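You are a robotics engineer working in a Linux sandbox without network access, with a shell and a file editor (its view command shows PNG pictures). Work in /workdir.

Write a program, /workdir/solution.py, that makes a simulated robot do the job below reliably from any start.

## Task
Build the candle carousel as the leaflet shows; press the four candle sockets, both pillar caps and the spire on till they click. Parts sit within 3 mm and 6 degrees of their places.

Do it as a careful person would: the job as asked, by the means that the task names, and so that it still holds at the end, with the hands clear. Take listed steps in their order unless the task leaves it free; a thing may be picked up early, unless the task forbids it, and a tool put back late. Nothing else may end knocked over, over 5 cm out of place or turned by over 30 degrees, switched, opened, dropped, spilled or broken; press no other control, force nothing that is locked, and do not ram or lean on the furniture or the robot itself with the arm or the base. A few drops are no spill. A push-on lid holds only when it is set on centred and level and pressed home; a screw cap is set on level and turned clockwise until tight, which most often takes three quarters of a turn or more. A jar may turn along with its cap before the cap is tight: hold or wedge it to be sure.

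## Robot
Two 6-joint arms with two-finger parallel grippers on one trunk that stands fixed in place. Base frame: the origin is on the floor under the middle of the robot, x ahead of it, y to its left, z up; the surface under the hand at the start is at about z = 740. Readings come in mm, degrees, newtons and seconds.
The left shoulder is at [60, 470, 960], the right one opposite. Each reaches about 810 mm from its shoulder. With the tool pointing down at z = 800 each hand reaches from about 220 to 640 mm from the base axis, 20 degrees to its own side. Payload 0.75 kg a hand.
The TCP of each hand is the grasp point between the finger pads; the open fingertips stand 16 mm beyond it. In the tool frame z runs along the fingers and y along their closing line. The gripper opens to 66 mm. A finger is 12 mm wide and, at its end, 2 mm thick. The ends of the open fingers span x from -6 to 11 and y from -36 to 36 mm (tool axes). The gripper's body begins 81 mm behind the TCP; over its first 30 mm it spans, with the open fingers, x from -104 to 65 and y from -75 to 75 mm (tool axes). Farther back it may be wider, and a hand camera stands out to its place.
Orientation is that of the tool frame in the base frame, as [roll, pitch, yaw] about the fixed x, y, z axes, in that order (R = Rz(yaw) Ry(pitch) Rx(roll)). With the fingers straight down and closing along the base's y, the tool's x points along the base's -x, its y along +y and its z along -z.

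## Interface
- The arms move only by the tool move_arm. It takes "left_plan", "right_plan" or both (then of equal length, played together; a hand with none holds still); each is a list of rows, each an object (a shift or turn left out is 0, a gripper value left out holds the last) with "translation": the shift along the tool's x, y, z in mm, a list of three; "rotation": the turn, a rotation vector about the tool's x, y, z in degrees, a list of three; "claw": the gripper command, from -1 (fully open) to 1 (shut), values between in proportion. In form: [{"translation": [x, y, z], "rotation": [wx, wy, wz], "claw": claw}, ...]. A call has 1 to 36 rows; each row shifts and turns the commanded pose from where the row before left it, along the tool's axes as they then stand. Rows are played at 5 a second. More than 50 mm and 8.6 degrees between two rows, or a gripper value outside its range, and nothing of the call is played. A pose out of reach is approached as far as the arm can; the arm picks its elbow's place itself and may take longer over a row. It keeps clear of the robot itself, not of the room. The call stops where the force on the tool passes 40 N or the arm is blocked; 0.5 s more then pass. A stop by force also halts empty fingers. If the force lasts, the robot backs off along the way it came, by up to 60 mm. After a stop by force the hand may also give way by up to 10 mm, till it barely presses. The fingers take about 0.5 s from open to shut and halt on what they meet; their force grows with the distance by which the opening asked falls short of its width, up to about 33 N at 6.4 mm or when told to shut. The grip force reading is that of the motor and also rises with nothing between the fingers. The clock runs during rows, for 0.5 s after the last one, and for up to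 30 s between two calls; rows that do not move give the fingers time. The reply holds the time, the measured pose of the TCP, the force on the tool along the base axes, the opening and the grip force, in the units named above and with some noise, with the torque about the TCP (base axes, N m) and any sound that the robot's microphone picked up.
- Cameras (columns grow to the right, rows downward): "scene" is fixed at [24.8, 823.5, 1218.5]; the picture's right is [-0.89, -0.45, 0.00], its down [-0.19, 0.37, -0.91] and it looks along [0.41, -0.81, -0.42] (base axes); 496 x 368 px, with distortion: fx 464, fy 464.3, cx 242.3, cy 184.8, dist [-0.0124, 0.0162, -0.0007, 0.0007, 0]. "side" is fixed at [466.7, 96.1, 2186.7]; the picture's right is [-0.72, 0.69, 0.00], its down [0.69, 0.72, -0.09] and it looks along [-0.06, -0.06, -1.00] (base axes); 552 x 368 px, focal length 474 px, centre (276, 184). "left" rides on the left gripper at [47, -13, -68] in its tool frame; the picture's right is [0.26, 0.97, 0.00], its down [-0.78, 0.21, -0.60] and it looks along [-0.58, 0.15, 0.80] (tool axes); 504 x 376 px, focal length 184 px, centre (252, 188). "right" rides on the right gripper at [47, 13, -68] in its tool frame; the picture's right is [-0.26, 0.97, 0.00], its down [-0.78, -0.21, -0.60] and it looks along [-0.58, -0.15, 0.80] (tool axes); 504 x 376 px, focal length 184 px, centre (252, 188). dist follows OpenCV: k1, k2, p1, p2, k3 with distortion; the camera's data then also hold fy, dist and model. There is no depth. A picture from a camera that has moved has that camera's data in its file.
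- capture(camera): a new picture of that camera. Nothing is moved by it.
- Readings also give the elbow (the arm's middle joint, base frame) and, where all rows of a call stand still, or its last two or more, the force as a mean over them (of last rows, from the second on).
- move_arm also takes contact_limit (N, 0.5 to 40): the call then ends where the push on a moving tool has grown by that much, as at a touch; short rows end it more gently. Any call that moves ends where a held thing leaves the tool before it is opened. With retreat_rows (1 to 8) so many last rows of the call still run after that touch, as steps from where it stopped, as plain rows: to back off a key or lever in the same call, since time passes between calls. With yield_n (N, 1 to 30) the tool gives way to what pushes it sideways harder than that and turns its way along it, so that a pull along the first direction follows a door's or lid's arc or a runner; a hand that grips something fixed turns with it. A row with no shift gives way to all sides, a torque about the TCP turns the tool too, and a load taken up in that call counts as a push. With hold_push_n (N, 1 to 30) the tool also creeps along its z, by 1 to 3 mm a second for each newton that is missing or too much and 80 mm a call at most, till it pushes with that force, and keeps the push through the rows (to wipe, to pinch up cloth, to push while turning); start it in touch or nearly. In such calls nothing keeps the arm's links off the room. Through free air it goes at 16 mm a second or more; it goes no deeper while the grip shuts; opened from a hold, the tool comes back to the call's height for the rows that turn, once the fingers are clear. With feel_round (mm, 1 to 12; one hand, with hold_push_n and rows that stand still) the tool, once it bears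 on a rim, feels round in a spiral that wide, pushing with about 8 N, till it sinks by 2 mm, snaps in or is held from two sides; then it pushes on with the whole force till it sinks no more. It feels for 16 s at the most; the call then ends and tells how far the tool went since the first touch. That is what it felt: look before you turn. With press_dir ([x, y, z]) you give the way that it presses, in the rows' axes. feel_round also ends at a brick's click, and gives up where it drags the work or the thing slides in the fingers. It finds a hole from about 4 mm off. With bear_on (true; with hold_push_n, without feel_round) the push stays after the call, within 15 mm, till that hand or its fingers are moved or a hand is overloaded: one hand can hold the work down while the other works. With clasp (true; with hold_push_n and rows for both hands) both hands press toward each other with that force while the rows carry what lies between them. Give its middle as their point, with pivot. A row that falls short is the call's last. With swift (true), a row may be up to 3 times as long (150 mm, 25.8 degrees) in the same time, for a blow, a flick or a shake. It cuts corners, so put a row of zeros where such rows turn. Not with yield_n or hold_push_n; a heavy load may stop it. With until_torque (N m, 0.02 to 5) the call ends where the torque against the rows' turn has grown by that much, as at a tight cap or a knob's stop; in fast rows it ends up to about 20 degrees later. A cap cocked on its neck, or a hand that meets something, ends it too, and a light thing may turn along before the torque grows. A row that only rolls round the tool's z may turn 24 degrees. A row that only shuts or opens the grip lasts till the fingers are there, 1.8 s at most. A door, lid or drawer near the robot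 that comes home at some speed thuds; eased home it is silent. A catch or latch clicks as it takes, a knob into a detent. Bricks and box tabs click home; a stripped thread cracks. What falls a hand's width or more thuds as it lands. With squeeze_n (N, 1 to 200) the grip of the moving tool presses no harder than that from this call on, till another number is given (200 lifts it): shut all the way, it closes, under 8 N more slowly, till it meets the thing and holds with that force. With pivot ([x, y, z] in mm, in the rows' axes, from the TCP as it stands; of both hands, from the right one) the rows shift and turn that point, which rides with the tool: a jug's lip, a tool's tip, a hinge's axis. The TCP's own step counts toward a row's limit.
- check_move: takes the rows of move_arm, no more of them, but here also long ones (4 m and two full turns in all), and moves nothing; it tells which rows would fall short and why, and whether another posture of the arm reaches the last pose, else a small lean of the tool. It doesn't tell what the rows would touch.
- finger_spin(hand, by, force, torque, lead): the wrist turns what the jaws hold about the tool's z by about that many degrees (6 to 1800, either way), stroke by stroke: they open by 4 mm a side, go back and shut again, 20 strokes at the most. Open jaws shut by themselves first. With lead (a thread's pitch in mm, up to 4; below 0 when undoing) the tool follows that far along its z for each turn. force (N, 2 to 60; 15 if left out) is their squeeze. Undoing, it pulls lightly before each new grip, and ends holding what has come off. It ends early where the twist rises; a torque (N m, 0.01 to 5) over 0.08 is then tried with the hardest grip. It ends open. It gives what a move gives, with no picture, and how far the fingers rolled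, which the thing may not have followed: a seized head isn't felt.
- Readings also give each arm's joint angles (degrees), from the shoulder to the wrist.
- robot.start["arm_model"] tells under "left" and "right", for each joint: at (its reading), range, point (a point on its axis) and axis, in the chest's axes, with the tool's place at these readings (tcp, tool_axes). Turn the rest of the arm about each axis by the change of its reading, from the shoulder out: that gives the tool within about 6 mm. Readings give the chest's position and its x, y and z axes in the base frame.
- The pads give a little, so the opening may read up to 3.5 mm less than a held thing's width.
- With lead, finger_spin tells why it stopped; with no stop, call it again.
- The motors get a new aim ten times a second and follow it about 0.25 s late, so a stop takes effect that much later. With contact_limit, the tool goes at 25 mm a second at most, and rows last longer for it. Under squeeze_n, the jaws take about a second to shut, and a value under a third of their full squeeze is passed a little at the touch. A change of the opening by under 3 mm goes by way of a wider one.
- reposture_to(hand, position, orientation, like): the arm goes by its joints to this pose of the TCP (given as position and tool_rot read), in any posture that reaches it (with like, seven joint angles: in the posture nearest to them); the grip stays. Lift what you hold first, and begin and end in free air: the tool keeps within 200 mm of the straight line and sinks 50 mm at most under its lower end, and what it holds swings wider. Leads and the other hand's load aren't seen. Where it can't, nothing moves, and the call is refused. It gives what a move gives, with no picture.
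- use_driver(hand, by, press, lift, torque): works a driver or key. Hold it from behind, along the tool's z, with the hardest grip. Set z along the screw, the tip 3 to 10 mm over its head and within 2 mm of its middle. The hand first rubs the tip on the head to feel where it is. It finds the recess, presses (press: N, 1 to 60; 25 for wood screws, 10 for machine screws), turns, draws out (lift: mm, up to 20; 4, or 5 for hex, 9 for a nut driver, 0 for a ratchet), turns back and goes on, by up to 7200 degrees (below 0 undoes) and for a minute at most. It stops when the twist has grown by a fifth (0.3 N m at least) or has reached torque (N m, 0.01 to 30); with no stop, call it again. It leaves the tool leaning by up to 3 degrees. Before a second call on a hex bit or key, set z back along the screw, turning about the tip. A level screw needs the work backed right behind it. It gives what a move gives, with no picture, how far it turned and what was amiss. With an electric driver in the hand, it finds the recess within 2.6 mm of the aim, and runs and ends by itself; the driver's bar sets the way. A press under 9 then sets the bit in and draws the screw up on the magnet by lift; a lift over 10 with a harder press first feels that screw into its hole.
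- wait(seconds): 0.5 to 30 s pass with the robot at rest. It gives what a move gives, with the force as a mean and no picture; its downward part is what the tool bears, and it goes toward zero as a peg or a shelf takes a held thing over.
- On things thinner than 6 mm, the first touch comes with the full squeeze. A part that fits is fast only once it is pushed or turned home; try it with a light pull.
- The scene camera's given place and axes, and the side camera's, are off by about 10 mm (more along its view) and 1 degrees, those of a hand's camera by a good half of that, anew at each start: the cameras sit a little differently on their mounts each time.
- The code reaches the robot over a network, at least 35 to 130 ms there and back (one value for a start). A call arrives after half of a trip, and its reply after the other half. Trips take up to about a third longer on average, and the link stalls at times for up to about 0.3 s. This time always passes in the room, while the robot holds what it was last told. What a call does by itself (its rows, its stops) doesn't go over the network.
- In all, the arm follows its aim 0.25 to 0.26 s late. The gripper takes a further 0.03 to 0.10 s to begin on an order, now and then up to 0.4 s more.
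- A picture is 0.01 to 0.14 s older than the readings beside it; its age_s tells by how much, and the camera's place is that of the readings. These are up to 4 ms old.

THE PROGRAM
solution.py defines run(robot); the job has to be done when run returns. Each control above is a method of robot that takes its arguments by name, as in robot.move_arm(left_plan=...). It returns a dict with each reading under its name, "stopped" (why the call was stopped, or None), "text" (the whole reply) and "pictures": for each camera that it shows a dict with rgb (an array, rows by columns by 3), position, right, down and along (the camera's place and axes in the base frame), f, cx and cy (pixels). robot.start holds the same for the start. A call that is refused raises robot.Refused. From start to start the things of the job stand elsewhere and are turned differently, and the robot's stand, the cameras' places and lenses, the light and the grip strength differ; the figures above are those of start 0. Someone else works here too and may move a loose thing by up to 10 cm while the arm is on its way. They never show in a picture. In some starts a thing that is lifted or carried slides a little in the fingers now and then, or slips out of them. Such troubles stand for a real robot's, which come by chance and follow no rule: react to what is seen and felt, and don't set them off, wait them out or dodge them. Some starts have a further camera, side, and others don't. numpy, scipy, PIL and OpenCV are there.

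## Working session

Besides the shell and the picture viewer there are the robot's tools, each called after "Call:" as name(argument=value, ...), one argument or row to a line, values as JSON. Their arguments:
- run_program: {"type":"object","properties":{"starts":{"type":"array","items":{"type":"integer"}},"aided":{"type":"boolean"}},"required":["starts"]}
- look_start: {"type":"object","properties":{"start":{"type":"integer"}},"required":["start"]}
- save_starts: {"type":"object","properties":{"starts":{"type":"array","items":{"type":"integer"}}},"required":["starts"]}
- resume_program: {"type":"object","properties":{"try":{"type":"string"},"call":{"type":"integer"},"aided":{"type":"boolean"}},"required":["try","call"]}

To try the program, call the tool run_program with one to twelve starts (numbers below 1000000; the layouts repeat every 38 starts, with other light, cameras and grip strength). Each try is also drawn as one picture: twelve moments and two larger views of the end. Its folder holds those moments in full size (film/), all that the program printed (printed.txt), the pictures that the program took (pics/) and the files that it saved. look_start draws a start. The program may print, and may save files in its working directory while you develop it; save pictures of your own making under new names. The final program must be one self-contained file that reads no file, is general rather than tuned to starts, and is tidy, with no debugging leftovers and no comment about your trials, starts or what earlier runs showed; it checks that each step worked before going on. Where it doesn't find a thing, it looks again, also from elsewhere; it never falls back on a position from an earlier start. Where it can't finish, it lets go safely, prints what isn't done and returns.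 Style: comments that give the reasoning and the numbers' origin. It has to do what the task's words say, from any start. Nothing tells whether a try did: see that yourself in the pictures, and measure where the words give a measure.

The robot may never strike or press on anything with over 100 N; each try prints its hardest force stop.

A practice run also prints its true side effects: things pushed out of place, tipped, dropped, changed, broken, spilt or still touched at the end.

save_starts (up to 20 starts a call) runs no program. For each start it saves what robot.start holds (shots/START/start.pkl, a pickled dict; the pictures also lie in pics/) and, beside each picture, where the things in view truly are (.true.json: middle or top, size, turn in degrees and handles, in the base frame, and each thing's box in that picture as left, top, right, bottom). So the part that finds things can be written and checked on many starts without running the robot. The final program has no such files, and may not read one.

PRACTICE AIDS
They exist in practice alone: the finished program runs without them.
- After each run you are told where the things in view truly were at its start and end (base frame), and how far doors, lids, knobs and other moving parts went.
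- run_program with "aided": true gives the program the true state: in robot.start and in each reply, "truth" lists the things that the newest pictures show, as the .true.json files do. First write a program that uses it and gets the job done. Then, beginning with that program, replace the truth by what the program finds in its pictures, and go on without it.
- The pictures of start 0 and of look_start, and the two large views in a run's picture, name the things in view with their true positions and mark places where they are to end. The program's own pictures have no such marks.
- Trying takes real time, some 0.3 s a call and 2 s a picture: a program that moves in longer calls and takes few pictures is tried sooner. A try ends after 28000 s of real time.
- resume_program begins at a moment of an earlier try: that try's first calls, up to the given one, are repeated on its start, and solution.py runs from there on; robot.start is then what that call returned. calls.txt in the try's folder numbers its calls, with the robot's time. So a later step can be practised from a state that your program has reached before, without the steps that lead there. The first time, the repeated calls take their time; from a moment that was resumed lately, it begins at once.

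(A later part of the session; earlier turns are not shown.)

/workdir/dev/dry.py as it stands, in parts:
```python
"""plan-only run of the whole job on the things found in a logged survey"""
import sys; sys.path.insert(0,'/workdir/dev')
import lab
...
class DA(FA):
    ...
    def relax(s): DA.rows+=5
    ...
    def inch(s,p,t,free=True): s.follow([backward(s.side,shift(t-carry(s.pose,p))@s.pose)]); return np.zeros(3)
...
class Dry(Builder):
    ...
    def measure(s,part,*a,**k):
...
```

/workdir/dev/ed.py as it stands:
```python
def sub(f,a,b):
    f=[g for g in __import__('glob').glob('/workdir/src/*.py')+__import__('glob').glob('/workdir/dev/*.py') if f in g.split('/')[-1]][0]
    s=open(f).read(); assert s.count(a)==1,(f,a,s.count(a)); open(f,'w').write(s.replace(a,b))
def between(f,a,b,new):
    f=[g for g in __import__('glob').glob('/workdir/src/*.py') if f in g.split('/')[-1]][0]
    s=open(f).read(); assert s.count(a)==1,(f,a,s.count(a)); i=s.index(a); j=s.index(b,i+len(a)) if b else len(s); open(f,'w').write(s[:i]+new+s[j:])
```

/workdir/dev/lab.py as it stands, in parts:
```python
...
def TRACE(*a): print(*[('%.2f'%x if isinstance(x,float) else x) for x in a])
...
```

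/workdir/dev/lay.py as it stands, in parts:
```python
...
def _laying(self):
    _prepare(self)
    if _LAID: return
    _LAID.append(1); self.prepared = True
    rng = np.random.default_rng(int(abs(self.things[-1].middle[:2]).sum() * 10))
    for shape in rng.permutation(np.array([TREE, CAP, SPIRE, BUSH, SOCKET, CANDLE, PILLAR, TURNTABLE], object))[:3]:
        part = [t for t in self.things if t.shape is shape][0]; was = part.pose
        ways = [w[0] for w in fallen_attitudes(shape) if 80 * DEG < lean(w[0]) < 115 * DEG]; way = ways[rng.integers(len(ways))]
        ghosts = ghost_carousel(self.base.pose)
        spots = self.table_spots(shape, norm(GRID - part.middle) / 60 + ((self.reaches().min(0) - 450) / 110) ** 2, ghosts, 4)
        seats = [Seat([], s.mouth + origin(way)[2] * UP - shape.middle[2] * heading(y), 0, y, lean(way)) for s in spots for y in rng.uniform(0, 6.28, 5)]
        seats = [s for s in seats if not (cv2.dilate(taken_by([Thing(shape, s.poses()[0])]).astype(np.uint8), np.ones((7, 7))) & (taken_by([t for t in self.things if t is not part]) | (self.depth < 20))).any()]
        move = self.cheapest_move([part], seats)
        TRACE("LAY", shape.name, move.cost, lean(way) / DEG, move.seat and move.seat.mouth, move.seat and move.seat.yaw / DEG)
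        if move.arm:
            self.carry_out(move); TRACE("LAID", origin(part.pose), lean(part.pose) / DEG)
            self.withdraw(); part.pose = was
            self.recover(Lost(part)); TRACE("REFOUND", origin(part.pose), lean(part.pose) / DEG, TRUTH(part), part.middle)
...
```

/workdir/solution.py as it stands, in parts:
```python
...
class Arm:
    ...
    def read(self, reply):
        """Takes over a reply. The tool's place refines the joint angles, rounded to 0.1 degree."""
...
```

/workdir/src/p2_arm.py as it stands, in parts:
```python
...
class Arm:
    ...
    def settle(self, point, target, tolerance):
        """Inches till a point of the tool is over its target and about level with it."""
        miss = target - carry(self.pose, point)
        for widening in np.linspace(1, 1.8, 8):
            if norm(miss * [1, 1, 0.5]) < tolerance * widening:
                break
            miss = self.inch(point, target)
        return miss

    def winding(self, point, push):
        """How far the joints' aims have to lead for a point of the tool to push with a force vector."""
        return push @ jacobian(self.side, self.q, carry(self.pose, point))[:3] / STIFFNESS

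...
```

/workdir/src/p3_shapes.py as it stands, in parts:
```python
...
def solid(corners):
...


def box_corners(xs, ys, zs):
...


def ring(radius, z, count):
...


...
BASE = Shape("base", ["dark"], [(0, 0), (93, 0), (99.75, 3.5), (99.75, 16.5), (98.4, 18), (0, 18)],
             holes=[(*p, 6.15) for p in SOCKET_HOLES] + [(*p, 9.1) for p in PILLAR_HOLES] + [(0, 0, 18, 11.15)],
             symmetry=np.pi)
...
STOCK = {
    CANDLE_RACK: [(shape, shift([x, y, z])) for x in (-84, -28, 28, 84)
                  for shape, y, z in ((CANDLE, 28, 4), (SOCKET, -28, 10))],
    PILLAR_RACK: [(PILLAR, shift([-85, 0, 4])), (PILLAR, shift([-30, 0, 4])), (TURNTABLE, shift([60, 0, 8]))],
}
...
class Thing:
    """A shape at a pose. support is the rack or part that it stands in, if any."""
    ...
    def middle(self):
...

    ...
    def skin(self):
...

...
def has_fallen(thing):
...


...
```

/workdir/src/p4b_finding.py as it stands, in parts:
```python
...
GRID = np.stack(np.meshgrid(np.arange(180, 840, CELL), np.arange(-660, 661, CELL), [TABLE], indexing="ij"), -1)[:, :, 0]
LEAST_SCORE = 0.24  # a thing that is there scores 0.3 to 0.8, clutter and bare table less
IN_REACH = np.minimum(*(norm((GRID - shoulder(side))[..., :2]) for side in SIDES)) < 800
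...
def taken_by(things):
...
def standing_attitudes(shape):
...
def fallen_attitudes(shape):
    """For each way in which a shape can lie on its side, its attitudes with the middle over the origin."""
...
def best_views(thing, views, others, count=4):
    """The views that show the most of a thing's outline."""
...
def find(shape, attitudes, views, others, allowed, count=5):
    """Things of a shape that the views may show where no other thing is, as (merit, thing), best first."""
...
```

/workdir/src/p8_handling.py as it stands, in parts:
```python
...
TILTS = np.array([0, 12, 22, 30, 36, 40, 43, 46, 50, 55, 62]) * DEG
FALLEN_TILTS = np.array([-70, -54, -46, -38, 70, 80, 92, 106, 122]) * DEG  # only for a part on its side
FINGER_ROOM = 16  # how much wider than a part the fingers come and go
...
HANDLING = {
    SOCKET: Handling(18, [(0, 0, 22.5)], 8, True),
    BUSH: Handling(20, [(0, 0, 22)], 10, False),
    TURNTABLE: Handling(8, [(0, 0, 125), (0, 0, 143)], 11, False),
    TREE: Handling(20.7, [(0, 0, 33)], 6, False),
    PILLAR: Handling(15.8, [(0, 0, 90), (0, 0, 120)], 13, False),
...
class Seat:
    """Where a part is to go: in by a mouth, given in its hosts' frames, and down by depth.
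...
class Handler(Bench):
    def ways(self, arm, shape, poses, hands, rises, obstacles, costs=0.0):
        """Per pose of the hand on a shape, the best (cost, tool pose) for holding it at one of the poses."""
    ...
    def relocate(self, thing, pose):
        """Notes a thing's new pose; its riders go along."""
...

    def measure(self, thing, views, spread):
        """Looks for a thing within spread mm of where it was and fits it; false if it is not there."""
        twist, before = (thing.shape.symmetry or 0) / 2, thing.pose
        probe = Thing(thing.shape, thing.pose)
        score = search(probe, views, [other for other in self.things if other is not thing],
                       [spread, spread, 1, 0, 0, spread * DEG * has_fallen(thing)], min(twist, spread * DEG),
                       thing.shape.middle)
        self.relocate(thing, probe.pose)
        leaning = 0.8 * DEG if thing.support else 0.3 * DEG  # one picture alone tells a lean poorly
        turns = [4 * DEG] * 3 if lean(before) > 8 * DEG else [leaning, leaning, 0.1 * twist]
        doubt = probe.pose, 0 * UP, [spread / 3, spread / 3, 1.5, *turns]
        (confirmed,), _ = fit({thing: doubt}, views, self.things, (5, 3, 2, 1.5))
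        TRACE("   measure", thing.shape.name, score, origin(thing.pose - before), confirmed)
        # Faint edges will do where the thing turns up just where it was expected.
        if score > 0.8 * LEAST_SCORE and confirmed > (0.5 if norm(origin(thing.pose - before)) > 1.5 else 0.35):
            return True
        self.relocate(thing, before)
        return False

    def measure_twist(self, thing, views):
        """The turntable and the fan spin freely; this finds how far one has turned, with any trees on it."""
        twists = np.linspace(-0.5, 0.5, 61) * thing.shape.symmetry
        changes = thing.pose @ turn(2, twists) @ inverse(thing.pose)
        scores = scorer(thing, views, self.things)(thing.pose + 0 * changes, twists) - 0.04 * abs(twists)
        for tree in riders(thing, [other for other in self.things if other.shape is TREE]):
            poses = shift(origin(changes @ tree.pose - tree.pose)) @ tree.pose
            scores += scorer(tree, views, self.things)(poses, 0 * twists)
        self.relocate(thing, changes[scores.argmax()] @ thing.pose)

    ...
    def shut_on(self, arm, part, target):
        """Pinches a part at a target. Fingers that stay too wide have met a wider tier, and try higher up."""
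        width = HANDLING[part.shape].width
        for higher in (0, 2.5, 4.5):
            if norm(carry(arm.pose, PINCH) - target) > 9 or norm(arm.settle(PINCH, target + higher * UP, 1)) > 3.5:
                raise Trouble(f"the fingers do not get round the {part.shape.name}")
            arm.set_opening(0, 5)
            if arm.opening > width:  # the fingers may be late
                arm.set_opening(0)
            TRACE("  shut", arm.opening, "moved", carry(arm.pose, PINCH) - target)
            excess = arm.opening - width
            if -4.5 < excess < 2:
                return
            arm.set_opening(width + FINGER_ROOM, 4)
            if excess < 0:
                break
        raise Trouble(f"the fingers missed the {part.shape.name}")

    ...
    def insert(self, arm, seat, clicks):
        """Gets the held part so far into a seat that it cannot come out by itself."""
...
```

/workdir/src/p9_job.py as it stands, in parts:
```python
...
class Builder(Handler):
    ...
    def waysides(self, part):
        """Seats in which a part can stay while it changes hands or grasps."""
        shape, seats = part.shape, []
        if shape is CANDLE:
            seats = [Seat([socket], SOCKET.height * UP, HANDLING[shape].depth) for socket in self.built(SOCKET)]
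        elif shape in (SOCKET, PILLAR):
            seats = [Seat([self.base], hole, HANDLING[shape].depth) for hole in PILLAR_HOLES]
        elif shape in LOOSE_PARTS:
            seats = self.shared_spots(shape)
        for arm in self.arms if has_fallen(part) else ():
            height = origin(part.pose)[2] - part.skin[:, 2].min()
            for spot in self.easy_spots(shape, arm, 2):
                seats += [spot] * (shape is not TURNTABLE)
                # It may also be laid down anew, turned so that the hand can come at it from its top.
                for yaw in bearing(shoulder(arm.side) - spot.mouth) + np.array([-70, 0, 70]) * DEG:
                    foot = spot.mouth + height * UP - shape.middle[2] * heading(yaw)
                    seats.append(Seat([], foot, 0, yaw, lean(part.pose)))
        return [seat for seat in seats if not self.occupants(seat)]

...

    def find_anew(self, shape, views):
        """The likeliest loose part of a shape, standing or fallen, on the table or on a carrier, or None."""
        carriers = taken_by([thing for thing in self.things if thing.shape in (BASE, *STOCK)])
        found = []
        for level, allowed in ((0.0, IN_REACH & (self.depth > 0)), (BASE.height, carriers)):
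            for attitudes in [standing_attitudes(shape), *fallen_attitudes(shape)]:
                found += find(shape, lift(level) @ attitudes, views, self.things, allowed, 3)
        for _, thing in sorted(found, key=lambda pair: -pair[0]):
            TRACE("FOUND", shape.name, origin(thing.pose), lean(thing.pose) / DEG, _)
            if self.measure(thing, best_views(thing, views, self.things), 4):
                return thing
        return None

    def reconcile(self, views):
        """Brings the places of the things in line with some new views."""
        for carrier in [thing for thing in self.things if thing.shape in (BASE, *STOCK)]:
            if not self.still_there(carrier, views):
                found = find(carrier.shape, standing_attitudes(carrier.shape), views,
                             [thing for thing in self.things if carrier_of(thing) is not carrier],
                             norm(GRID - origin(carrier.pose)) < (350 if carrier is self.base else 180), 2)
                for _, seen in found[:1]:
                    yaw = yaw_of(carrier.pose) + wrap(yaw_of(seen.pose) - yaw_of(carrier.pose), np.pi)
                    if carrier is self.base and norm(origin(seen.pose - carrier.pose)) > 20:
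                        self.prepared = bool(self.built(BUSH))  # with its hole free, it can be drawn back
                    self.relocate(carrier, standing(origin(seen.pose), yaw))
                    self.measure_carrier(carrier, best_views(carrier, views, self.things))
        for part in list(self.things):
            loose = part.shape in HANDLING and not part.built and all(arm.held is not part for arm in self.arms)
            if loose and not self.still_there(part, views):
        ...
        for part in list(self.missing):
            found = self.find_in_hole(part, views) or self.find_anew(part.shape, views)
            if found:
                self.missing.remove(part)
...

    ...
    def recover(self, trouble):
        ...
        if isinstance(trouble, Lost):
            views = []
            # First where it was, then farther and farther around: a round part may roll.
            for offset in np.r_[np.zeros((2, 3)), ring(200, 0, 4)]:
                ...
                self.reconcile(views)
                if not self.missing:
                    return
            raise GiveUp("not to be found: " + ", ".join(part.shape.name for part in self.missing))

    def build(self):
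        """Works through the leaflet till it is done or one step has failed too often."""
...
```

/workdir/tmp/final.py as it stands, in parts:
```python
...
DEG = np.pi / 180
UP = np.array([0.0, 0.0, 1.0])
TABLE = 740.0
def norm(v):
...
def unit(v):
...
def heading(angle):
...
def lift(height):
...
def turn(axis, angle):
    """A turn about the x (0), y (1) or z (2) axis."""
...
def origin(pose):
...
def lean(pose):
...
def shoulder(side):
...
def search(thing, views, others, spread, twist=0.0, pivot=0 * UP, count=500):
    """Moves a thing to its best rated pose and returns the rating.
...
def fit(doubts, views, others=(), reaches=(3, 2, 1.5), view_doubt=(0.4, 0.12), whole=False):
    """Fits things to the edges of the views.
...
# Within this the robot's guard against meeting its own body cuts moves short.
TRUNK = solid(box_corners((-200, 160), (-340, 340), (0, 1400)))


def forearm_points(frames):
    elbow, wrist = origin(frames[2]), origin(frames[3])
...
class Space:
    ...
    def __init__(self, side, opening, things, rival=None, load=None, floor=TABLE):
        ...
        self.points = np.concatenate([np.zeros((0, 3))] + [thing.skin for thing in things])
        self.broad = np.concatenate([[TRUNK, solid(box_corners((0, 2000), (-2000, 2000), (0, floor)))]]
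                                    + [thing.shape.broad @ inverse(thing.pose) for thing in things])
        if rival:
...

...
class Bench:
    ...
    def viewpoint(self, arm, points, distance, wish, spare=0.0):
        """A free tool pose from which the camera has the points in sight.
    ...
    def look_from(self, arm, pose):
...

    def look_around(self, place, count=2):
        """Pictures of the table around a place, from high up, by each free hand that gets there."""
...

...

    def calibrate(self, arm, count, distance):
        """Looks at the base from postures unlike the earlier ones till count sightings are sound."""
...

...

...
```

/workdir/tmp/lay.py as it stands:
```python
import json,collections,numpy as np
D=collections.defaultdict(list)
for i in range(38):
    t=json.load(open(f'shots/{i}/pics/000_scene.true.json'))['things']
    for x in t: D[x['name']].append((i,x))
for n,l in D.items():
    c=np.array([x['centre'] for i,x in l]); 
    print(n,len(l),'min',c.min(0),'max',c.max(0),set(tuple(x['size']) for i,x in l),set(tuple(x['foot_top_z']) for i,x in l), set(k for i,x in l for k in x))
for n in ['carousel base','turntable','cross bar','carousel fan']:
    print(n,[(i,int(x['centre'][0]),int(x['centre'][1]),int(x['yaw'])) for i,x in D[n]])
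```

```bash
cd /workdir && cp -r src tmp/src_before_030 && cat > tmp/e.py <<'E'
import sys; sys.path.insert(0,'/workdir/dev')
from ed import *
# A: keep-out
sub('p6','''TRUNK = solid(box_corners((-200, 160), (-340, 340), (0, 1400)))
''','''TRUNK = solid(box_corners((-200, 160), (-340, 340), (0, 1400)))
# To the right of the kit stand other people's things, with jars among them.
OFF_LIMITS = solid(box_corners((0, 2000), (-2000, -600), (0, TABLE + 160)))
''')
sub('p6','''        self.broad = np.concatenate([[TRUNK, solid(box_corners((0, 2000), (-2000, 2000), (0, floor)))]]
''','''        self.broad = np.concatenate([[TRUNK, OFF_LIMITS, solid(box_corners((0, 2000), (-2000, 2000), (0, floor)))]]
''')
# B: settle guard
sub('p2_','''        """Inches till a point of the tool is over its target and about level with it."""
''','''        """Inches till a point of the tool is over its target and about level with it, or is blocked."""
''')
sub('p2_','''            miss = self.inch(point, target)
        return miss
''','''            miss = self.inch(point, target)
            if self.force > 17:  # friction alone reads up to 14 N
                self.relax()
                break
        return miss
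''')
sub('p8','target + higher * UP, 1)) > 3.5:','target + higher * UP, 1)) > 5.5:')
# C: fallen parts keep their height; measure returns its share
between('p8','    def measure(self, thing, views, spread):','    def measure_twist','''    def measure(self, thing, views, spread):
        """Looks for a thing within spread mm of where it was and fits it.

        Returns how much of it was confirmed, or 0 if it is not there.
        """
        twist, before = (thing.shape.symmetry or 0) / 2, thing.pose
        play = 0.1 if has_fallen(thing) else 1  # in height; a lying part set too low puts the fingers into the table
        probe = Thing(thing.shape, thing.pose)
        score = search(probe, views, [other for other in self.things if other is not thing],
                       [spread, spread, play, 0, 0, spread * DEG * has_fallen(thing)], min(twist, spread * DEG),
                       thing.shape.middle)
        self.relocate(thing, probe.pose)
        leaning = 0.8 * DEG if thing.support else 0.3 * DEG  # one picture alone tells a lean poorly
        turns = [4 * DEG] * 3 if lean(before) > 8 * DEG else [leaning, leaning, 0.1 * twist]
        doubt = probe.pose, 0 * UP, [spread / 3, spread / 3, 1.5 * play, *turns]
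        (confirmed,), _ = fit({thing: doubt}, views, self.things, (5, 3, 2, 1.5))
        TRACE("   measure", thing.shape.name, score, origin(thing.pose - before), confirmed)
        # Faint edges will do where the thing turns up just where it was expected.
        if score > 0.8 * LEAST_SCORE and confirmed > (0.5 if norm(origin(thing.pose - before)) > 1.5 else 0.35):
            return confirmed
        self.relocate(thing, before)
        return 0

''')
# D: close looks
between('p7','    def look_around(','    def calibrate','''    def look_around(self, place, count=2, radius=100):
        """Pictures of the table around a place, from above, by each free hand that gets there."""
        def sameness(eyes, _):
            earlier = [origin(view.pose) for view in views] + [place]
            return -cdist(eyes, earlier).min(1).clip(0, 100 + radius) / 50 - 6 * unit(eyes - place)[:, 2]

        place, views = np.r_[place[:2], TABLE], []
        points = place + np.r_[ring(radius, 15, 8), ring(0.35 * radius, 15, 4)]
        for arm in self.arms:
            if not arm.held and norm((place - shoulder(arm.side))[:2]) < 700 + radius:
                with contextlib.suppress(Trouble):
                    for _ in range(count):
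                        pose = self.viewpoint(arm, points, 130 + 1.7 * radius, sameness, 30)
                        views.append(self.look_from(arm, pose))
        return views

''')
between('p9','    def find_anew(','    def reconcile','''    def find_anew(self, shape, views, region):
        """The likeliest loose part of a shape, standing or fallen, on the table or on a carrier, or None."""
        carriers = taken_by([thing for thing in self.things if thing.shape in (BASE, *STOCK)])
        found, rated = [], {}
        for level, allowed in ((0.0, self.depth > 0), (BASE.height, carriers)):
            for attitudes in [standing_attitudes(shape), *fallen_attitudes(shape)]:
                found += find(shape, lift(level) @ attitudes, views, self.things, allowed & region, 3)
        for merit, thing in sorted(found, key=lambda pair: -pair[0])[:6]:
            confirmed = self.measure(thing, best_views(thing, views, self.things), 4)
            TRACE("FOUND", shape.name, origin(thing.pose), lean(thing.pose) / DEG, merit, confirmed)
            if confirmed:  # parts are more often moved than knocked over
                rated[thing] = merit + confirmed - 0.15 * has_fallen(thing)
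        return max(rated, key=rated.get, default=None)

    def look_closely(self, part):
        """Settles which way up a stubby loose part is; from afar it looks much the same in all."""
        if part.shape.size < 20 and not part.support:
            views = self.look_around(part.middle, radius=12)
            self.things.remove(part)
            self.things.append(self.find_anew(part.shape, views, norm(GRID - part.middle) < 45) or part)
            TRACE("CLOSELY", part.shape.name, origin(self.things[-1].pose), lean(self.things[-1].pose) / DEG)

''')
sub('p9','self.find_anew(part.shape, views)\n','self.find_anew(part.shape, views, IN_REACH)\n')
sub('p9','''            views = []
            # First where''','''            views, trusted = [], [thing for thing in self.things if thing is not trouble.thing]
            # First where''')
sub('p9','''                if not self.missing:
                    return
''','''                if not self.missing:
                    for thing in [thing for thing in self.things if thing not in trusted]:
                        self.look_closely(thing)
                    return
''')
sub('p9','''            height = origin(part.pose)[2] - part.skin[:, 2].min()
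''','''            lying = min((ways[0] for ways in fallen_attitudes(shape)), key=lambda way: abs(way[2, 2]))
''')
sub('p9','''                    foot = spot.mouth + height * UP - shape.middle[2] * heading(yaw)
                    seats.append(Seat([], foot, 0, yaw, lean(part.pose)))
''','''                    seats.append(Seat([], spot.mouth + origin(turn(2, yaw) @ lying), 0, yaw, lean(lying)))
''')
E
python tmp/e.py; cat > tmp/c3.py <<'E'
import sys; sys.path.insert(0,'/workdir/dev')
from lab import *
for s in HANDLING: print(s.name,round(s.size,1),[(round(lean(w[0])/DEG),origin(w[0]).round(1).tolist()) for w in fallen_attitudes(s)])
E
python tmp/c3.py; ls tmp/inv_* | wc -l; python dev/dry.py syn_0 syn_31
```

```text
candle socket 15.8 [(48, [-9.6, 0.0, 3.7]), (107, [-12.4, 0.0, 16.3])]
bush 14.2 [(45, [-7.1, 0.0, 6.5]), (90, [-10.0, 0.0, 10.0])]
turntable 95.6 [(19, [-31.4, 0.0, 1.3]), (105, [-92.3, 0.0, 50.3])]
tree 27.2 [(90, [-26.0, 0.0, 12.8]), (102, [-25.5, 0.0, 16.4])]
pillar 74.3 [(90, [-74.0, 0.0, 7.9])]
candle 36.9 [(90, [-36.5, 0.0, 6.4])]
cross bar 85.5 [(90, [0.0, 5.0, 10.8])]
pillar cap 14.2 [(139, [-6.7, 0.0, 17.3]), (167, [-2.3, 0.0, 19.8]), (90, [-10.2, 0.0, 9.9]), (108, [-9.6, 0.0, 13.0])]
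fan 78.8 [(88, [-16.0, 0.0, 78.2])]
spire 16.5 [(90, [-15.0, 0.0, 6.9]), (111, [-14.0, 0.0, 10.9])]
50
0 (442,23)->(404,20) y178 socL4 socL3 socL3 socL3 busR4 turR1 treL4 treR4 turn30/25 treR5 pilR2 pilR1 canR6 canL5 canL2 canL2 barR5 capR3 capR3 fanL2 spiR3 | cpu 17 rows 941s
31 (569,49)->(388,12) y6 aside:tre2 aside:spi2 aside:cap2 socL3 socL3 socL3 socL2 busR2 turR1 treL4 treR4 turn90/-95 treL4 pilR2 pilR2 canL2~ canR6 canL7 canL2 canL2 barR4 capR3 capR2 fanL1 spiR2 | cpu 20 rows 1108s
```

```bash
cd /workdir && sed -i 's/np.array(\[TREE, CAP, SPIRE, BUSH, SOCKET, CANDLE, PILLAR, TURNTABLE\], object))\[:3\]/np.array([CAP, SPIRE, BUSH, SOCKET], object))[:2]/' dev/lay.py && cat dev/mk.sh && dev/mk.sh dev/lay.py && tail -25 solution.py | cut -c1-160 && python -c "import ast;ast.parse(open('solution.py').read())" && timeout 300 python dev/fall.py CAP 0 6
```

```text
#!/bin/bash
# dev/mk.sh [RUN CALL]: dev build; with RUN CALL the checkpoint is embedded for resume_program
cd /workdir; cat src/p0_head.py dev/trace.py $(LC_ALL=C ls src/p*.py | grep -v p0_) dev/tail.py > solution.py
if [ -n "$1" ]; then echo "_AT = $2; _STATE = '$(cat runs/$1/state_$2.txt)'" >> solution.py; fi
python -m py_compile solution.pycat: runs/dev/lay.py/state_.txt: No such file or directory
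  File "solution.py", line 2497
    _AT = ; _STATE = ''
          ^
SyntaxError: invalid syntax
```

```bash
cd /workdir && dev/mk.sh && cat dev/lay.py >> solution.py && python -m py_compile solution.py && grep -n "permutation" solution.py && timeout 300 python dev/fall.py CAP 0 8 | cut -c1-200
```

```text
2504:    for shape in rng.permutation(np.array([CAP, SPIRE, BUSH, SOCKET], object))[:2]:
CAP 0 at(444,-98) lean108 dir-140 capR13 gap-1 OK | 17s
CAP 1 at(358,-45) lean108 dir-90 capR10 OK | 14s
CAP 2 at(416,-386) lean108 dir90 capR7 gap3 OK | 10s
CAP 3 at(380,-244) lean108 dir30 capR6~ capR6 gap-6 OK | 19s
CAP 4 at(272,21) lean167 dir170 a pillar cap is out of reach | 2s
CAP 5 at(320,-137) lean167 dir130 capR38~ capR4 OK | 12s
CAP 6 at(443,-356) lean167 dir-170 a pillar cap is out of reach | 1s
CAP 7 at(560,242) lean167 dir-50 a pillar cap is out of reach | 2s
```

```bash
cd /workdir && python - <<'E'
import sys; sys.path.insert(0,'/workdir/dev')
from ed import *
sub('p8','FALLEN_TILTS = np.array([-70, -54, -46, -38, 70, 80, 92, 106, 122]) * DEG  # only for a part on its side','FALLEN_TILTS = np.array([-125, -70, -54, -46, -38, 70, 80, 92, 106, 122, 140]) * DEG  # only for a fallen part')
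E
timeout 300 python dev/fall.py CAP 4 8 | cut -c1-200; V=1 python dev/fall.py CAP 3 4 | grep -E "travel|MOVE" | cut -c1-120 | tail -14;  V=1 python dev/fall.py CAP 0 1 | grep -E "travel|MOVE" | cut -c1-120 | tail -8
```

```text
CAP 4 at(272,21) lean167 dir170 capL29~ gap-2 capL4 OK | 12s
CAP 5 at(320,-137) lean167 dir130 capR23~ capR4 OK | 12s
CAP 6 at(443,-356) lean167 dir-170 no hand can bring a pillar cap to its place | 11s
CAP 7 at(560,242) lean167 dir-50 capL25~ capL9 OK | 24s
  travel right [ 380. -470. 1000.] gap 13.464773178100586 miss [ 0.  0.  0. -0. -0. -0.]
  travel left [515.74  76.68 877.28] gap 24.36160659790039 miss [ 0.  0.  0.  0.  0. -0.]
  travel left [521.61  83.47 781.85] gap 31.37701416015625 miss [ 0.  0.  0. -0. -0.  0.]
  travel left [380.64  25.37 866.66] gap 34.37701416015625 miss [ 0. -0.  0. -0. -0. -0.]
MOVE pillar cap right cost 6.11220739816989 tilt 80 [ 371.45 -249.21  753.  ] [ 531.35 -485.58  749.9 ] relay
  travel right [ 434.73 -221.56  833.73] gap 45.0 miss [ 0.  0.  0.  0. -0. -0.]
  travel right [ 387.74 -239.8   778.55] gap 19.32215118408203 miss [ 0. -0.  0.  0. -0. -0.]
  travel right [ 525.83 -469.79  768.22] gap 17.0999755859375 miss [-0. -0.  0. -0.  0. -0.]
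MOVE pillar cap right cost 6.29463741060958 tilt 55 [ 531.35 -485.58  749.9 ] [396.01  72.09 893.  ] final
  travel right [ 502.63 -397.78  810.26] gap 17.561594009399414 miss [ 0.  0.  0.  0. -0. -0.]
  travel right [ 524.71 -466.57  777.78] gap 17.149255752563477 miss [ 0.  0.  0.  0. -0. -0.]
  travel left [ 380.  470. 1000.] gap -5.65522575378418 miss [ 0.  0.  0.  0. -0.  0.]
  travel right [390.49  70.08 922.14] gap 16.999998092651367 miss [ 0. -0. -0. -0.  0. -0.]
  travel left [472.06 120.2  968.56] gap 45.0 miss [ 0. -0. -0.  0.  0.  0.]
  travel left [443.27  21.48 781.73] gap 32.32196044921875 miss [-0. -0. -0.  0.  0. -0.]
  travel left [411.57  31.75 888.14] gap 35.32196044921875 miss [0. 0. 0. 0. 0. 0.]
MOVE pillar cap right cost 12.87746681225115 tilt 70 [451.1 -91.5 753. ] [472.97  17.25 893.  ] final
  travel left [ 380.  470. 1000.] gap -0.5500011444091797 miss [ 0.  0.  0.  0. -0.  0.]
  travel right [ 407.62 -149.98  804.27] gap 45.0 miss [-0. -0.  0.  0. -0. -0.]
  travel right [ 440.95 -103.76  779.89] gap 14.626138687133789 miss [-0. -0. -0.  0.  0. -0.]
  travel right [473.56   7.26 915.31] gap 17.0 miss [-0.  0.  0.  0. -0.  0.]
  travel left [396.19  85.44 947.87] gap 28.353649139404297 miss [ 0.  0. -0.  0.  0.  0.]
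```

```bash
cd /workdir && dev/mk.sh && cat dev/lay.py >> solution.py && python -m py_compile solution.py
```

```text
(no output)
```

Call:
run_program(
  starts=[250,251,254,259,262,263,264,265],
  aided=true,
)

```text
start 250: the program ran to its end; ended at 1648 s after 943 calls; force stops 0; side effects: none; picture: runs/030_start250/film.png
truly, at the start (base frame, mm): carousel base middle [524.0, 36.0, 749.0], turned -99.0 degrees; red candle middle [371.0, 380.0, 780.0], turned -97.0 degrees; red candle middle [364.0, 325.0, 780.0], turned -97.0 degrees; red candle middle [357.0, 269.0, 780.0], turned -97.0 degrees; red candle middle [350.0, 214.0, 780.0], turned -97.0 degrees; spindle bush middle [381.0, -207.0, 750.0], turned -90.0 degrees; turntable middle [572.0, -274.0, 844.0], turned -93.0 degrees; wooden tree middle [426.0, -206.0, 766.0], turned -16.0 degrees; wooden tree middle [307.0, 18.0, 766.0], turned -88.0 degrees; wooden tree middle [374.0, -278.0, 766.0], turned 77.0 degrees; pillar middle [580.0, -129.0, 818.0], turned -93.0 degrees; pillar middle [577.0, -184.0, 818.0], turned -93.0 degrees; cross bar middle [266.0, -252.0, 745.0], turned -91.0 degrees; carousel fan middle [538.0, 303.0, 756.0], turned 94.0 degrees; candle socket middle [315.0, 387.0, 763.0], turned -97.0 degrees; candle socket middle [308.0, 332.0, 763.0], turned -97.0 degrees
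truly, at the end (base frame, mm): carousel base middle [443.0, 0.0, 749.0], turned -97.0 degrees; red candle middle [393.0, 63.0, 798.0], turned -100.0 degrees; red candle middle [380.0, -50.0, 798.0], turned -44.0 degrees; red candle middle [506.0, 49.0, 798.0], turned -90.0 degrees; red candle middle [493.0, -63.0, 797.0], turned -81.0 degrees; turntable middle [443.0, 0.0, 852.0], turned -57.0 degrees; wooden tree middle [417.0, -17.0, 800.0], turned -116.0 degrees; wooden tree middle [442.0, 31.0, 800.0], turned -57.0 degrees; wooden tree middle [471.0, -14.0, 800.0], turned 60.0 degrees; pillar middle [451.0, 71.0, 819.0], turned -77.0 degrees; pillar middle [434.0, -72.0, 819.0], turned -71.0 degrees; cross bar middle [443.0, 0.0, 880.0], turned 83.0 degrees; carousel fan middle [443.0, 0.0, 924.0], turned 112.0 degrees; candle socket middle [393.0, 63.0, 763.0], turned -128.0 degrees; candle socket middle [379.0, -50.0, 763.0], turned 128.0 degrees; candle socket middle [493.0, -64.0, 763.0], turned 144.0 degrees
The carousel is built.

start 251: the program ran to its end; ended at 1877 s after 1077 calls; force stops 0; side effects: none; picture: runs/030_start251/film.png
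truly, at the start (base frame, mm): carousel base middle [508.0, 33.0, 749.0], turned -97.0 degrees; red candle middle [347.0, 349.0, 780.0], turned -87.0 degrees; red candle middle [350.0, 293.0, 780.0], turned -87.0 degrees; red candle middle [353.0, 237.0, 780.0], turned -87.0 degrees; red candle middle [355.0, 181.0, 780.0], turned -87.0 degrees; spindle bush middle [406.0, -408.0, 750.0], turned -15.0 degrees; turntable middle [564.0, -290.0, 844.0], turned -84.0 degrees; wooden tree middle [338.0, -355.0, 766.0], turned -160.0 degrees; wooden tree middle [634.0, -398.0, 766.0], turned 45.0 degrees; wooden tree middle [351.0, -236.0, 766.0], turned -52.0 degrees; pillar middle [548.0, -145.0, 818.0], turned -84.0 degrees; pillar middle [554.0, -200.0, 818.0], turned -84.0 degrees; cross bar middle [326.0, 47.0, 745.0], turned -121.0 degrees; carousel fan middle [571.0, 374.0, 756.0], turned -151.0 degrees; candle socket middle [291.0, 346.0, 763.0], turned -87.0 degrees; candle socket middle [294.0, 290.0, 763.0], turned -87.0 degrees
truly, at the end (base frame, mm): carousel base middle [379.0, 0.0, 749.0], turned -92.0 degrees; red candle middle [325.0, 59.0, 797.0], turned -81.0 degrees; red candle middle [439.0, 54.0, 797.0], turned -61.0 degrees; red candle middle [320.0, -55.0, 798.0], turned -60.0 degrees; red candle middle [434.0, -59.0, 797.0], turned -20.0 degrees; spindle bush middle [379.0, 0.0, 758.0], turned -136.0 degrees; turntable middle [379.0, 0.0, 852.0], turned 77.0 degrees; wooden tree middle [358.0, -23.0, 800.0], turned 179.0 degrees; wooden tree middle [409.0, -7.0, 800.0], turned -55.0 degrees; wooden tree middle [370.0, 30.0, 800.0], turned 57.0 degrees; pillar middle [377.0, -72.0, 819.0], turned -62.0 degrees; pillar middle [382.0,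 72.0, 819.0], turned -35.0 degrees; cross bar middle [380.0, 0.0, 880.0], turned -92.0 degrees; carousel fan middle [379.0, 1.0, 924.0], turned -176.0 degrees; candle socket middle [325.0, 59.0, 763.0], turned -120.0 degrees; candle socket middle [439.0, 54.0, 763.0], turned -97.0 degrees
Setback: the bush is not where it was.
Setback: the bush is not where it was.
Setback: the bush is not where it was.
The carousel is built.

start 254: the program ran to its end; ended at 1875 s after 1080 calls; force stops 0; side effects: none; picture: runs/030_start254/film.png
truly, at the start (base frame, mm): carousel base middle [546.0, -67.0, 749.0], turned -90.0 degrees; red candle middle [403.0, 247.0, 780.0], turned -92.0 degrees; red candle middle [401.0, 191.0, 780.0], turned -92.0 degrees; red candle middle [399.0, 135.0, 780.0], turned -92.0 degrees; red candle middle [396.0, 79.0, 780.0], turned -92.0 degrees; spindle bush middle [480.0, -476.0, 750.0], turned -119.0 degrees; turntable middle [556.0, -379.0, 844.0], turned -87.0 degrees; wooden tree middle [327.0, -67.0, 766.0], turned -85.0 degrees; wooden tree middle [413.0, -414.0, 766.0], turned -153.0 degrees; wooden tree middle [271.0, -397.0, 766.0], turned 76.0 degrees; pillar middle [550.0, -234.0, 818.0], turned -87.0 degrees; pillar middle [552.0, -289.0, 818.0], turned -87.0 degrees; cross bar middle [373.0, -279.0, 745.0], turned -151.0 degrees; carousel fan middle [558.0, 170.0, 756.0], turned 19.0 degrees; candle socket middle [347.0, 250.0, 763.0], turned -92.0 degrees; candle socket middle [345.0, 194.0, 763.0], turned -92.0 degrees
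truly, at the end (base frame, mm): carousel base middle [359.0, -68.0, 749.0], turned -89.0 degrees; red candle middle [301.0, -12.0, 798.0], turned -70.0 degrees; red candle middle [416.0, -10.0, 798.0], turned -108.0 degrees; red candle middle [418.0, -124.0, 797.0], turned -65.0 degrees; red candle middle [304.0, -126.0, 798.0], turned -39.0 degrees; spindle bush middle [360.0, -68.0, 758.0], turned -45.0 degrees; turntable middle [360.0, -68.0, 852.0], turned 74.0 degrees; wooden tree middle [353.0, -37.0, 800.0], turned 20.0 degrees; wooden tree middle [390.0, -76.0, 800.0], turned -47.0 degrees; wooden tree middle [338.0, -89.0, 800.0], turned 47.0 degrees; pillar middle [361.0, -140.0, 819.0], turned -57.0 degrees; pillar middle [358.0, 4.0, 819.0], turned -42.0 degrees; cross bar middle [360.0, -68.0, 880.0], turned -89.0 degrees; carousel fan middle [360.0, -68.0, 924.0], turned 1.0 degrees; candle socket middle [301.0, -12.0, 763.0], turned -86.0 degrees; candle socket middle [415.0, -10.0, 763.0], turned -91.0 degrees
Setback: the pillar cap is not where it was.
The carousel is built.

start 259: the program ran to its end; ended at 1877 s after 1095 calls; force stops 0; side effects: none; picture: runs/030_start259/film.png
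truly, at the start (base frame, mm): carousel base middle [569.0, 49.0, 749.0], turned 6.0 degrees; red candle middle [415.0, 390.0, 780.0], turned -93.0 degrees; red candle middle [412.0, 334.0, 780.0], turned -93.0 degrees; red candle middle [409.0, 278.0, 780.0], turned -93.0 degrees; red candle middle [406.0, 222.0, 780.0], turned -93.0 degrees; spindle bush middle [462.0, -153.0, 750.0], turned 127.0 degrees; turntable middle [591.0, -259.0, 844.0], turned -92.0 degrees; wooden tree middle [609.0, 217.0, 766.0], turned 140.0 degrees; wooden tree middle [332.0, 84.0, 766.0], turned -69.0 degrees; wooden tree middle [713.0, -283.0, 766.0], turned 26.0 degrees; pillar middle [597.0, -114.0, 818.0], turned -92.0 degrees; pillar middle [594.0, -169.0, 818.0], turned -92.0 degrees; cross bar middle [412.0, -317.0, 745.0], turned 141.0 degrees; carousel fan middle [590.0, 386.0, 756.0], turned 59.0 degrees; candle socket middle [359.0, 393.0, 763.0], turned -93.0 degrees; candle socket middle [356.0, 337.0, 763.0], turned -93.0 degrees
truly, at the end (base frame, mm): carousel base middle [412.0, 4.0, 749.0], turned 6.0 degrees; red candle middle [350.0, 55.0, 798.0], turned -141.0 degrees; red candle middle [463.0, 66.0, 797.0], turned -130.0 degrees; red candle middle [361.0, -59.0, 797.0], turned 10.0 degrees; red candle middle [475.0, -47.0, 798.0], turned -51.0 degrees; spindle bush middle [412.0, 4.0, 758.0], turned 165.0 degrees; turntable middle [412.0, 4.0, 852.0], turned 73.0 degrees; wooden tree middle [389.0, -18.0, 800.0], turned -138.0 degrees; wooden tree middle [405.0, 34.0, 800.0], turned -48.0 degrees; wooden tree middle [442.0, -5.0, 800.0], turned 168.0 degrees; pillar middle [340.0, -3.0, 819.0], turned -47.0 degrees; pillar middle [484.0, 11.0, 819.0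], turned -48.0 degrees; cross bar middle [412.0, 4.0, 880.0], turned -174.0 degrees; carousel fan middle [412.0, 3.0, 924.0], turned 6.0 degrees; candle socket middle [349.0, 55.0, 763.0], turned -127.0 degrees; candle socket middle [463.0, 66.0, 763.0], turned -52.0 degrees
Setback: the fan is not where it was.
The carousel is built.

start 262: the program ran to its end; ended at 1727 s after 1002 calls; force stops 0; side effects: none; picture: runs/030_start262/film.png
truly, at the start (base frame, mm): carousel base middle [508.0, 8.0, 749.0], turned -87.0 degrees; red candle middle [337.0, 314.0, 780.0], turned -90.0 degrees; red candle middle [337.0, 258.0, 780.0], turned -90.0 degrees; red candle middle [337.0, 202.0, 780.0], turned -90.0 degrees; red candle middle [336.0, 146.0, 780.0], turned -90.0 degrees; spindle bush middle [568.0, -477.0, 750.0], turned 162.0 degrees; turntable middle [547.0, -343.0, 844.0], turned -87.0 degrees; wooden tree middle [358.0, -209.0, 766.0], turned 146.0 degrees; wooden tree middle [638.0, -288.0, 766.0], turned 9.0 degrees; wooden tree middle [364.0, -100.0, 766.0], turned -91.0 degrees; pillar middle [540.0, -198.0, 818.0], turned -87.0 degrees; pillar middle [543.0, -253.0, 818.0], turned -87.0 degrees; cross bar middle [284.0, -179.0, 745.0], turned -81.0 degrees; carousel fan middle [538.0, 254.0, 756.0], turned -82.0 degrees; candle socket middle [281.0, 315.0, 763.0], turned -90.0 degrees; candle socket middle [281.0, 259.0, 763.0], turned -90.0 degrees
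truly, at the end (base frame, mm): carousel base middle [386.0, 6.0, 749.0], turned -86.0 degrees; red candle middle [325.0, 58.0, 798.0], turned -70.0 degrees; red candle middle [438.0, 67.0, 798.0], turned -42.0 degrees; red candle middle [333.0, -56.0, 798.0], turned -59.0 degrees; red candle middle [447.0, -47.0, 797.0], turned -19.0 degrees; spindle bush middle [386.0, 6.0, 758.0], turned -104.0 degrees; turntable middle [386.0, 6.0, 852.0], turned 78.0 degrees; wooden tree middle [365.0, -17.0, 800.0], turned 105.0 degrees; wooden tree middle [416.0, -1.0, 800.0], turned 99.0 degrees; wooden tree middle [377.0, 35.0, 800.0], turned 39.0 degrees; pillar middle [381.0, 77.0, 819.0], turned -69.0 degrees; pillar middle [391.0, -66.0, 819.0], turned -56.0 degrees; cross bar middle [386.0, 6.0, 880.0], turned -86.0 degrees; carousel fan middle [386.0, 6.0, 924.0], turned -104.0 degrees; candle socket middle [325.0, 58.0, 763.0], turned -106.0 degrees; candle socket middle [438.0, 67.0, 763.0], turned -96.0 degrees
Setback: the spire is not where it was.
The carousel is built.

start 263: the program ran to its end; ended at 1941 s after 1111 calls; force stops 0; side effects: none; picture: runs/030_start263/film.png
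truly, at the start (base frame, mm): carousel base middle [579.0, 145.0, 749.0], turned 96.0 degrees; red candle middle [411.0, 440.0, 780.0], turned -87.0 degrees; red candle middle [414.0, 384.0, 780.0], turned -87.0 degrees; red candle middle [418.0, 328.0, 780.0], turned -87.0 degrees; red candle middle [421.0, 273.0, 780.0], turned -87.0 degrees; spindle bush middle [580.0, -347.0, 750.0], turned 166.0 degrees; turntable middle [642.0, -222.0, 844.0], turned -91.0 degrees; wooden tree middle [390.0, -177.0, 766.0], turned 121.0 degrees; wooden tree middle [340.0, 69.0, 766.0], turned -171.0 degrees; wooden tree middle [372.0, -60.0, 766.0], turned -95.0 degrees; pillar middle [643.0, -77.0, 818.0], turned -91.0 degrees; pillar middle [643.0, -132.0, 818.0], turned -91.0 degrees; cross bar middle [489.0, -37.0, 745.0], turned 155.0 degrees; carousel fan middle [596.0, 378.0, 756.0], turned 1.0 degrees; candle socket middle [355.0, 437.0, 763.0], turned -87.0 degrees; candle socket middle [359.0, 381.0, 763.0], turned -87.0 degrees
truly, at the end (base frame, mm): carousel base middle [423.0, 5.0, 749.0], turned 95.0 degrees; red candle middle [362.0, 57.0, 798.0], turned -90.0 degrees; red candle middle [475.0, 67.0, 797.0], turned -100.0 degrees; red candle middle [371.0, -57.0, 798.0], turned -40.0 degrees; red candle middle [485.0, -47.0, 798.0], turned -11.0 degrees; spindle bush middle [424.0, 5.0, 758.0], turned -165.0 degrees; turntable middle [424.0, 5.0, 852.0], turned -46.0 degrees; wooden tree middle [454.0, -3.0, 800.0], turned 111.0 degrees; wooden tree middle [417.0, 36.0, 800.0], turned 80.0 degrees; wooden tree middle [402.0, -16.0, 800.0], turned 157.0 degrees; pillar middle [430.0, -66.0, 819.0], turned -36.0 degrees; pillar middle [418.0, 77.0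, 819.0], turned -119.0 degrees; cross bar middle [424.0, 5.0, 880.0], turned -85.0 degrees; carousel fan middle [424.0, 5.0, 924.0], turned -39.0 degrees; candle socket middle [362.0, 57.0, 763.0], turned -128.0 degrees; candle socket middle [475.0, 67.0, 763.0], turned -53.0 degrees
Setback: the spire is not where it was.
The carousel is built.

start 264: the program ran to its end; ended at 1860 s after 1034 calls; force stops 0; side effects: none; picture: runs/030_start264/film.png
truly, at the start (base frame, mm): carousel base middle [478.0, 30.0, 749.0], turned -90.0 degrees; red candle middle [342.0, 417.0, 780.0], turned -89.0 degrees; red candle middle [343.0, 361.0, 780.0], turned -89.0 degrees; red candle middle [344.0, 305.0, 780.0], turned -89.0 degrees; red candle middle [345.0, 249.0, 780.0], turned -89.0 degrees; spindle bush middle [324.0, -31.0, 750.0], turned 16.0 degrees; turntable middle [558.0, -295.0, 844.0], turned -90.0 degrees; wooden tree middle [322.0, -112.0, 766.0], turned -160.0 degrees; wooden tree middle [619.0, 5.0, 766.0], turned 88.0 degrees; wooden tree middle [414.0, -271.0, 766.0], turned 19.0 degrees; pillar middle [558.0, -150.0, 818.0], turned -90.0 degrees; pillar middle [558.0, -205.0, 818.0], turned -90.0 degrees; cross bar middle [317.0, -284.0, 745.0], turned -93.0 degrees; carousel fan middle [497.0, 260.0, 756.0], turned 90.0 degrees; candle socket middle [287.0, 416.0, 763.0], turned -89.0 degrees; candle socket middle [287.0, 360.0, 763.0], turned -89.0 degrees
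truly, at the end (base frame, mm): carousel base middle [414.0, 4.0, 749.0], turned -87.0 degrees; red candle middle [355.0, 58.0, 798.0], turned -90.0 degrees; red candle middle [468.0, 64.0, 798.0], turned -81.0 degrees; red candle middle [360.0, -56.0, 797.0], turned -21.0 degrees; red candle middle [475.0, -50.0, 798.0], turned 30.0 degrees; spindle bush middle [415.0, 4.0, 758.0], turned 46.0 degrees; turntable middle [415.0, 3.0, 852.0], turned 101.0 degrees; wooden tree middle [405.0, -26.0, 800.0], turned -11.0 degrees; wooden tree middle [395.0, 27.0, 800.0], turned 38.0 degrees; wooden tree middle [446.0, 10.0, 800.0], turned 68.0 degrees; pillar middle [411.0, 76.0, 819.0], turned -80.0 degrees; pillar middle [418.0, -68.0, 819.0], turned -73.0 degrees; cross bar middle [415.0, 4.0, 880.0], turned 93.0 degrees; carousel fan middle [415.0, 3.0, 924.0], turned 100.0 degrees; candle socket middle [355.0, 58.0, 763.0], turned -127.0 degrees; candle socket middle [468.0, 64.0, 763.0], turned 157.0 degrees
The carousel is built.

start 265: the program ran to its end; ended at 1826 s after 1040 calls; force stops 0; side effects: none; picture: runs/030_start265/film.png
truly, at the start (base frame, mm): carousel base middle [515.0, 48.0, 749.0], turned -84.0 degrees; red candle middle [336.0, 333.0, 780.0], turned -91.0 degrees; red candle middle [335.0, 277.0, 780.0], turned -91.0 degrees; red candle middle [335.0, 221.0, 780.0], turned -91.0 degrees; red candle middle [334.0, 165.0, 780.0], turned -91.0 degrees; spindle bush middle [389.0, -265.0, 750.0], turned 35.0 degrees; turntable middle [576.0, -303.0, 844.0], turned -81.0 degrees; wooden tree middle [436.0, -221.0, 766.0], turned 129.0 degrees; wooden tree middle [361.0, -66.0, 766.0], turned 126.0 degrees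; wooden tree middle [393.0, -121.0, 766.0], turned 43.0 degrees; pillar middle [554.0, -160.0, 818.0], turned -81.0 degrees; pillar middle [562.0, -214.0, 818.0], turned -81.0 degrees; cross bar middle [337.0, -337.0, 745.0], turned 97.0 degrees; carousel fan middle [514.0, 278.0, 756.0], turned -90.0 degrees; candle socket middle [280.0, 334.0, 763.0], turned -91.0 degrees; candle socket middle [279.0, 278.0, 763.0], turned -91.0 degrees
truly, at the end (base frame, mm): carousel base middle [435.0, 4.0, 749.0], turned -83.0 degrees; red candle middle [371.0, 54.0, 798.0], turned -70.0 degrees; red candle middle [485.0, 67.0, 797.0], turned -80.0 degrees; red candle middle [385.0, -60.0, 798.0], turned -18.0 degrees; red candle middle [498.0, -46.0, 797.0], turned -61.0 degrees; spindle bush middle [434.0, 4.0, 758.0], turned 12.0 degrees; turntable middle [434.0, 4.0, 852.0], turned -53.0 degrees; wooden tree middle [463.0, -8.0, 800.0], turned 118.0 degrees; wooden tree middle [409.0, -15.0, 800.0], turned 155.0 degrees; wooden tree middle [430.0, 35.0, 800.0], turned 30.0 degrees; pillar middle [426.0, 75.0, 819.0], turned -70.0 degrees; pillar middle [443.0, -68.0, 819.0], turned -55.0 degrees; cross bar middle [434.0, 4.0, 880.0], turned -83.0 degrees; carousel fan middle [434.0, 4.0, 924.0], turned -79.0 degrees; candle socket middle [371.0, 54.0, 763.0], turned -110.0 degrees; candle socket middle [485.0, 67.0, 763.0], turned -27.0 degrees
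Setback: the spire is not where it was.
Setback: the pillar cap is not where it was.
The carousel is built.
```

```bash
cd /workdir; for s in 250 251 254 259 262 263 264 265; do echo == $s; grep -E "^LAY|LAID|CLOSELY|TROUBLE|relay|Trace|Error" runs/030_start$s/trace.txt | cut -c1-130; echo snaps $(grep -c "HEARD snap" runs/030_start$s/trace.txt) $(grep "HEARD" runs/030_start$s/trace.txt | grep -v snap); done
```

```text
== 250
LAY pillar cap inf 108.43 None None
LAY candle socket inf 107.25 None None
snaps 7
== 251
LAY pillar cap inf 108.43 None None
LAY bush 4.57 90.00 [462.6 -346.1 750.0] 278.25
LAID [463.8 -345.4 748.0] 90.14
TROUBLE the bush is not where it was
CLOSELY bush [466.1 -361.6 747.3] 45.44
TROUBLE the bush is not where it was
CLOSELY bush [465.6 -365.5 749.4] 89.39
TROUBLE the bush is not where it was
CLOSELY bush [463.2 -345.6 748.3] 91.06
snaps 7
== 254
LAY candle socket inf 107.25 None None
LAY pillar cap 6.33 90.00 [359.3 -466.8 749.9] 328.94
LAID [359.3 -467.3 750.0] 89.03
TROUBLE the pillar cap is not where it was
CLOSELY pillar cap [360.4 -467.7 748.5] 89.09
snaps 7
== 259
LAY pillar cap inf 108.43 None None
LAY candle socket inf 107.25 None None
MOVE candle left cost 1.58 tilt 12 [404.2 219.4 743.1] [345.2 50.9 775.9] relay
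TROUBLE the fan is not where it was
snaps 7
== 262
LAY pillar cap inf 108.43 None None
LAY spire 5.69 90.00 [471.6 -406.5 746.9] 219.23
LAID [474.6 -406.6 749.7] 91.21
TROUBLE the spire is not where it was
CLOSELY spire [475.4 -405.8 745.9] 89.64
snaps 7
== 263
LAY candle socket inf 107.25 None None
LAY spire 4.15 90.00 [463.9 -455.0 746.9] 89.75
LAID [464.1 -455.0 748.8] 90.05
TROUBLE the spire is not where it was
CLOSELY spire [463.0 -455.3 746.5] 90.16
MOVE candle left cost 1.92 tilt 12 [426.2 272.7 742.5] [363.4 57.1 776.0] relay
snaps 7
== 264
LAY pillar cap inf 108.43 None None
LAY candle socket inf 107.25 None None
MOVE candle left cost 2.28 tilt 12 [345.7 250.7 744.1] [354.2 60.6 775.9] relay
snaps 7
== 265
LAY pillar cap inf 108.43 None None
LAY spire 4.15 90.00 [454.9 -357.9 746.9] 289.86
LAID [454.8 -357.5 748.1] 89.79
TROUBLE the spire is not where it was
CLOSELY spire [454.4 -357.3 745.0] 89.78
TROUBLE the pillar cap is not where it was
CLOSELY pillar cap [294.4 -76.4 740.3] 0.02
snaps 7
```

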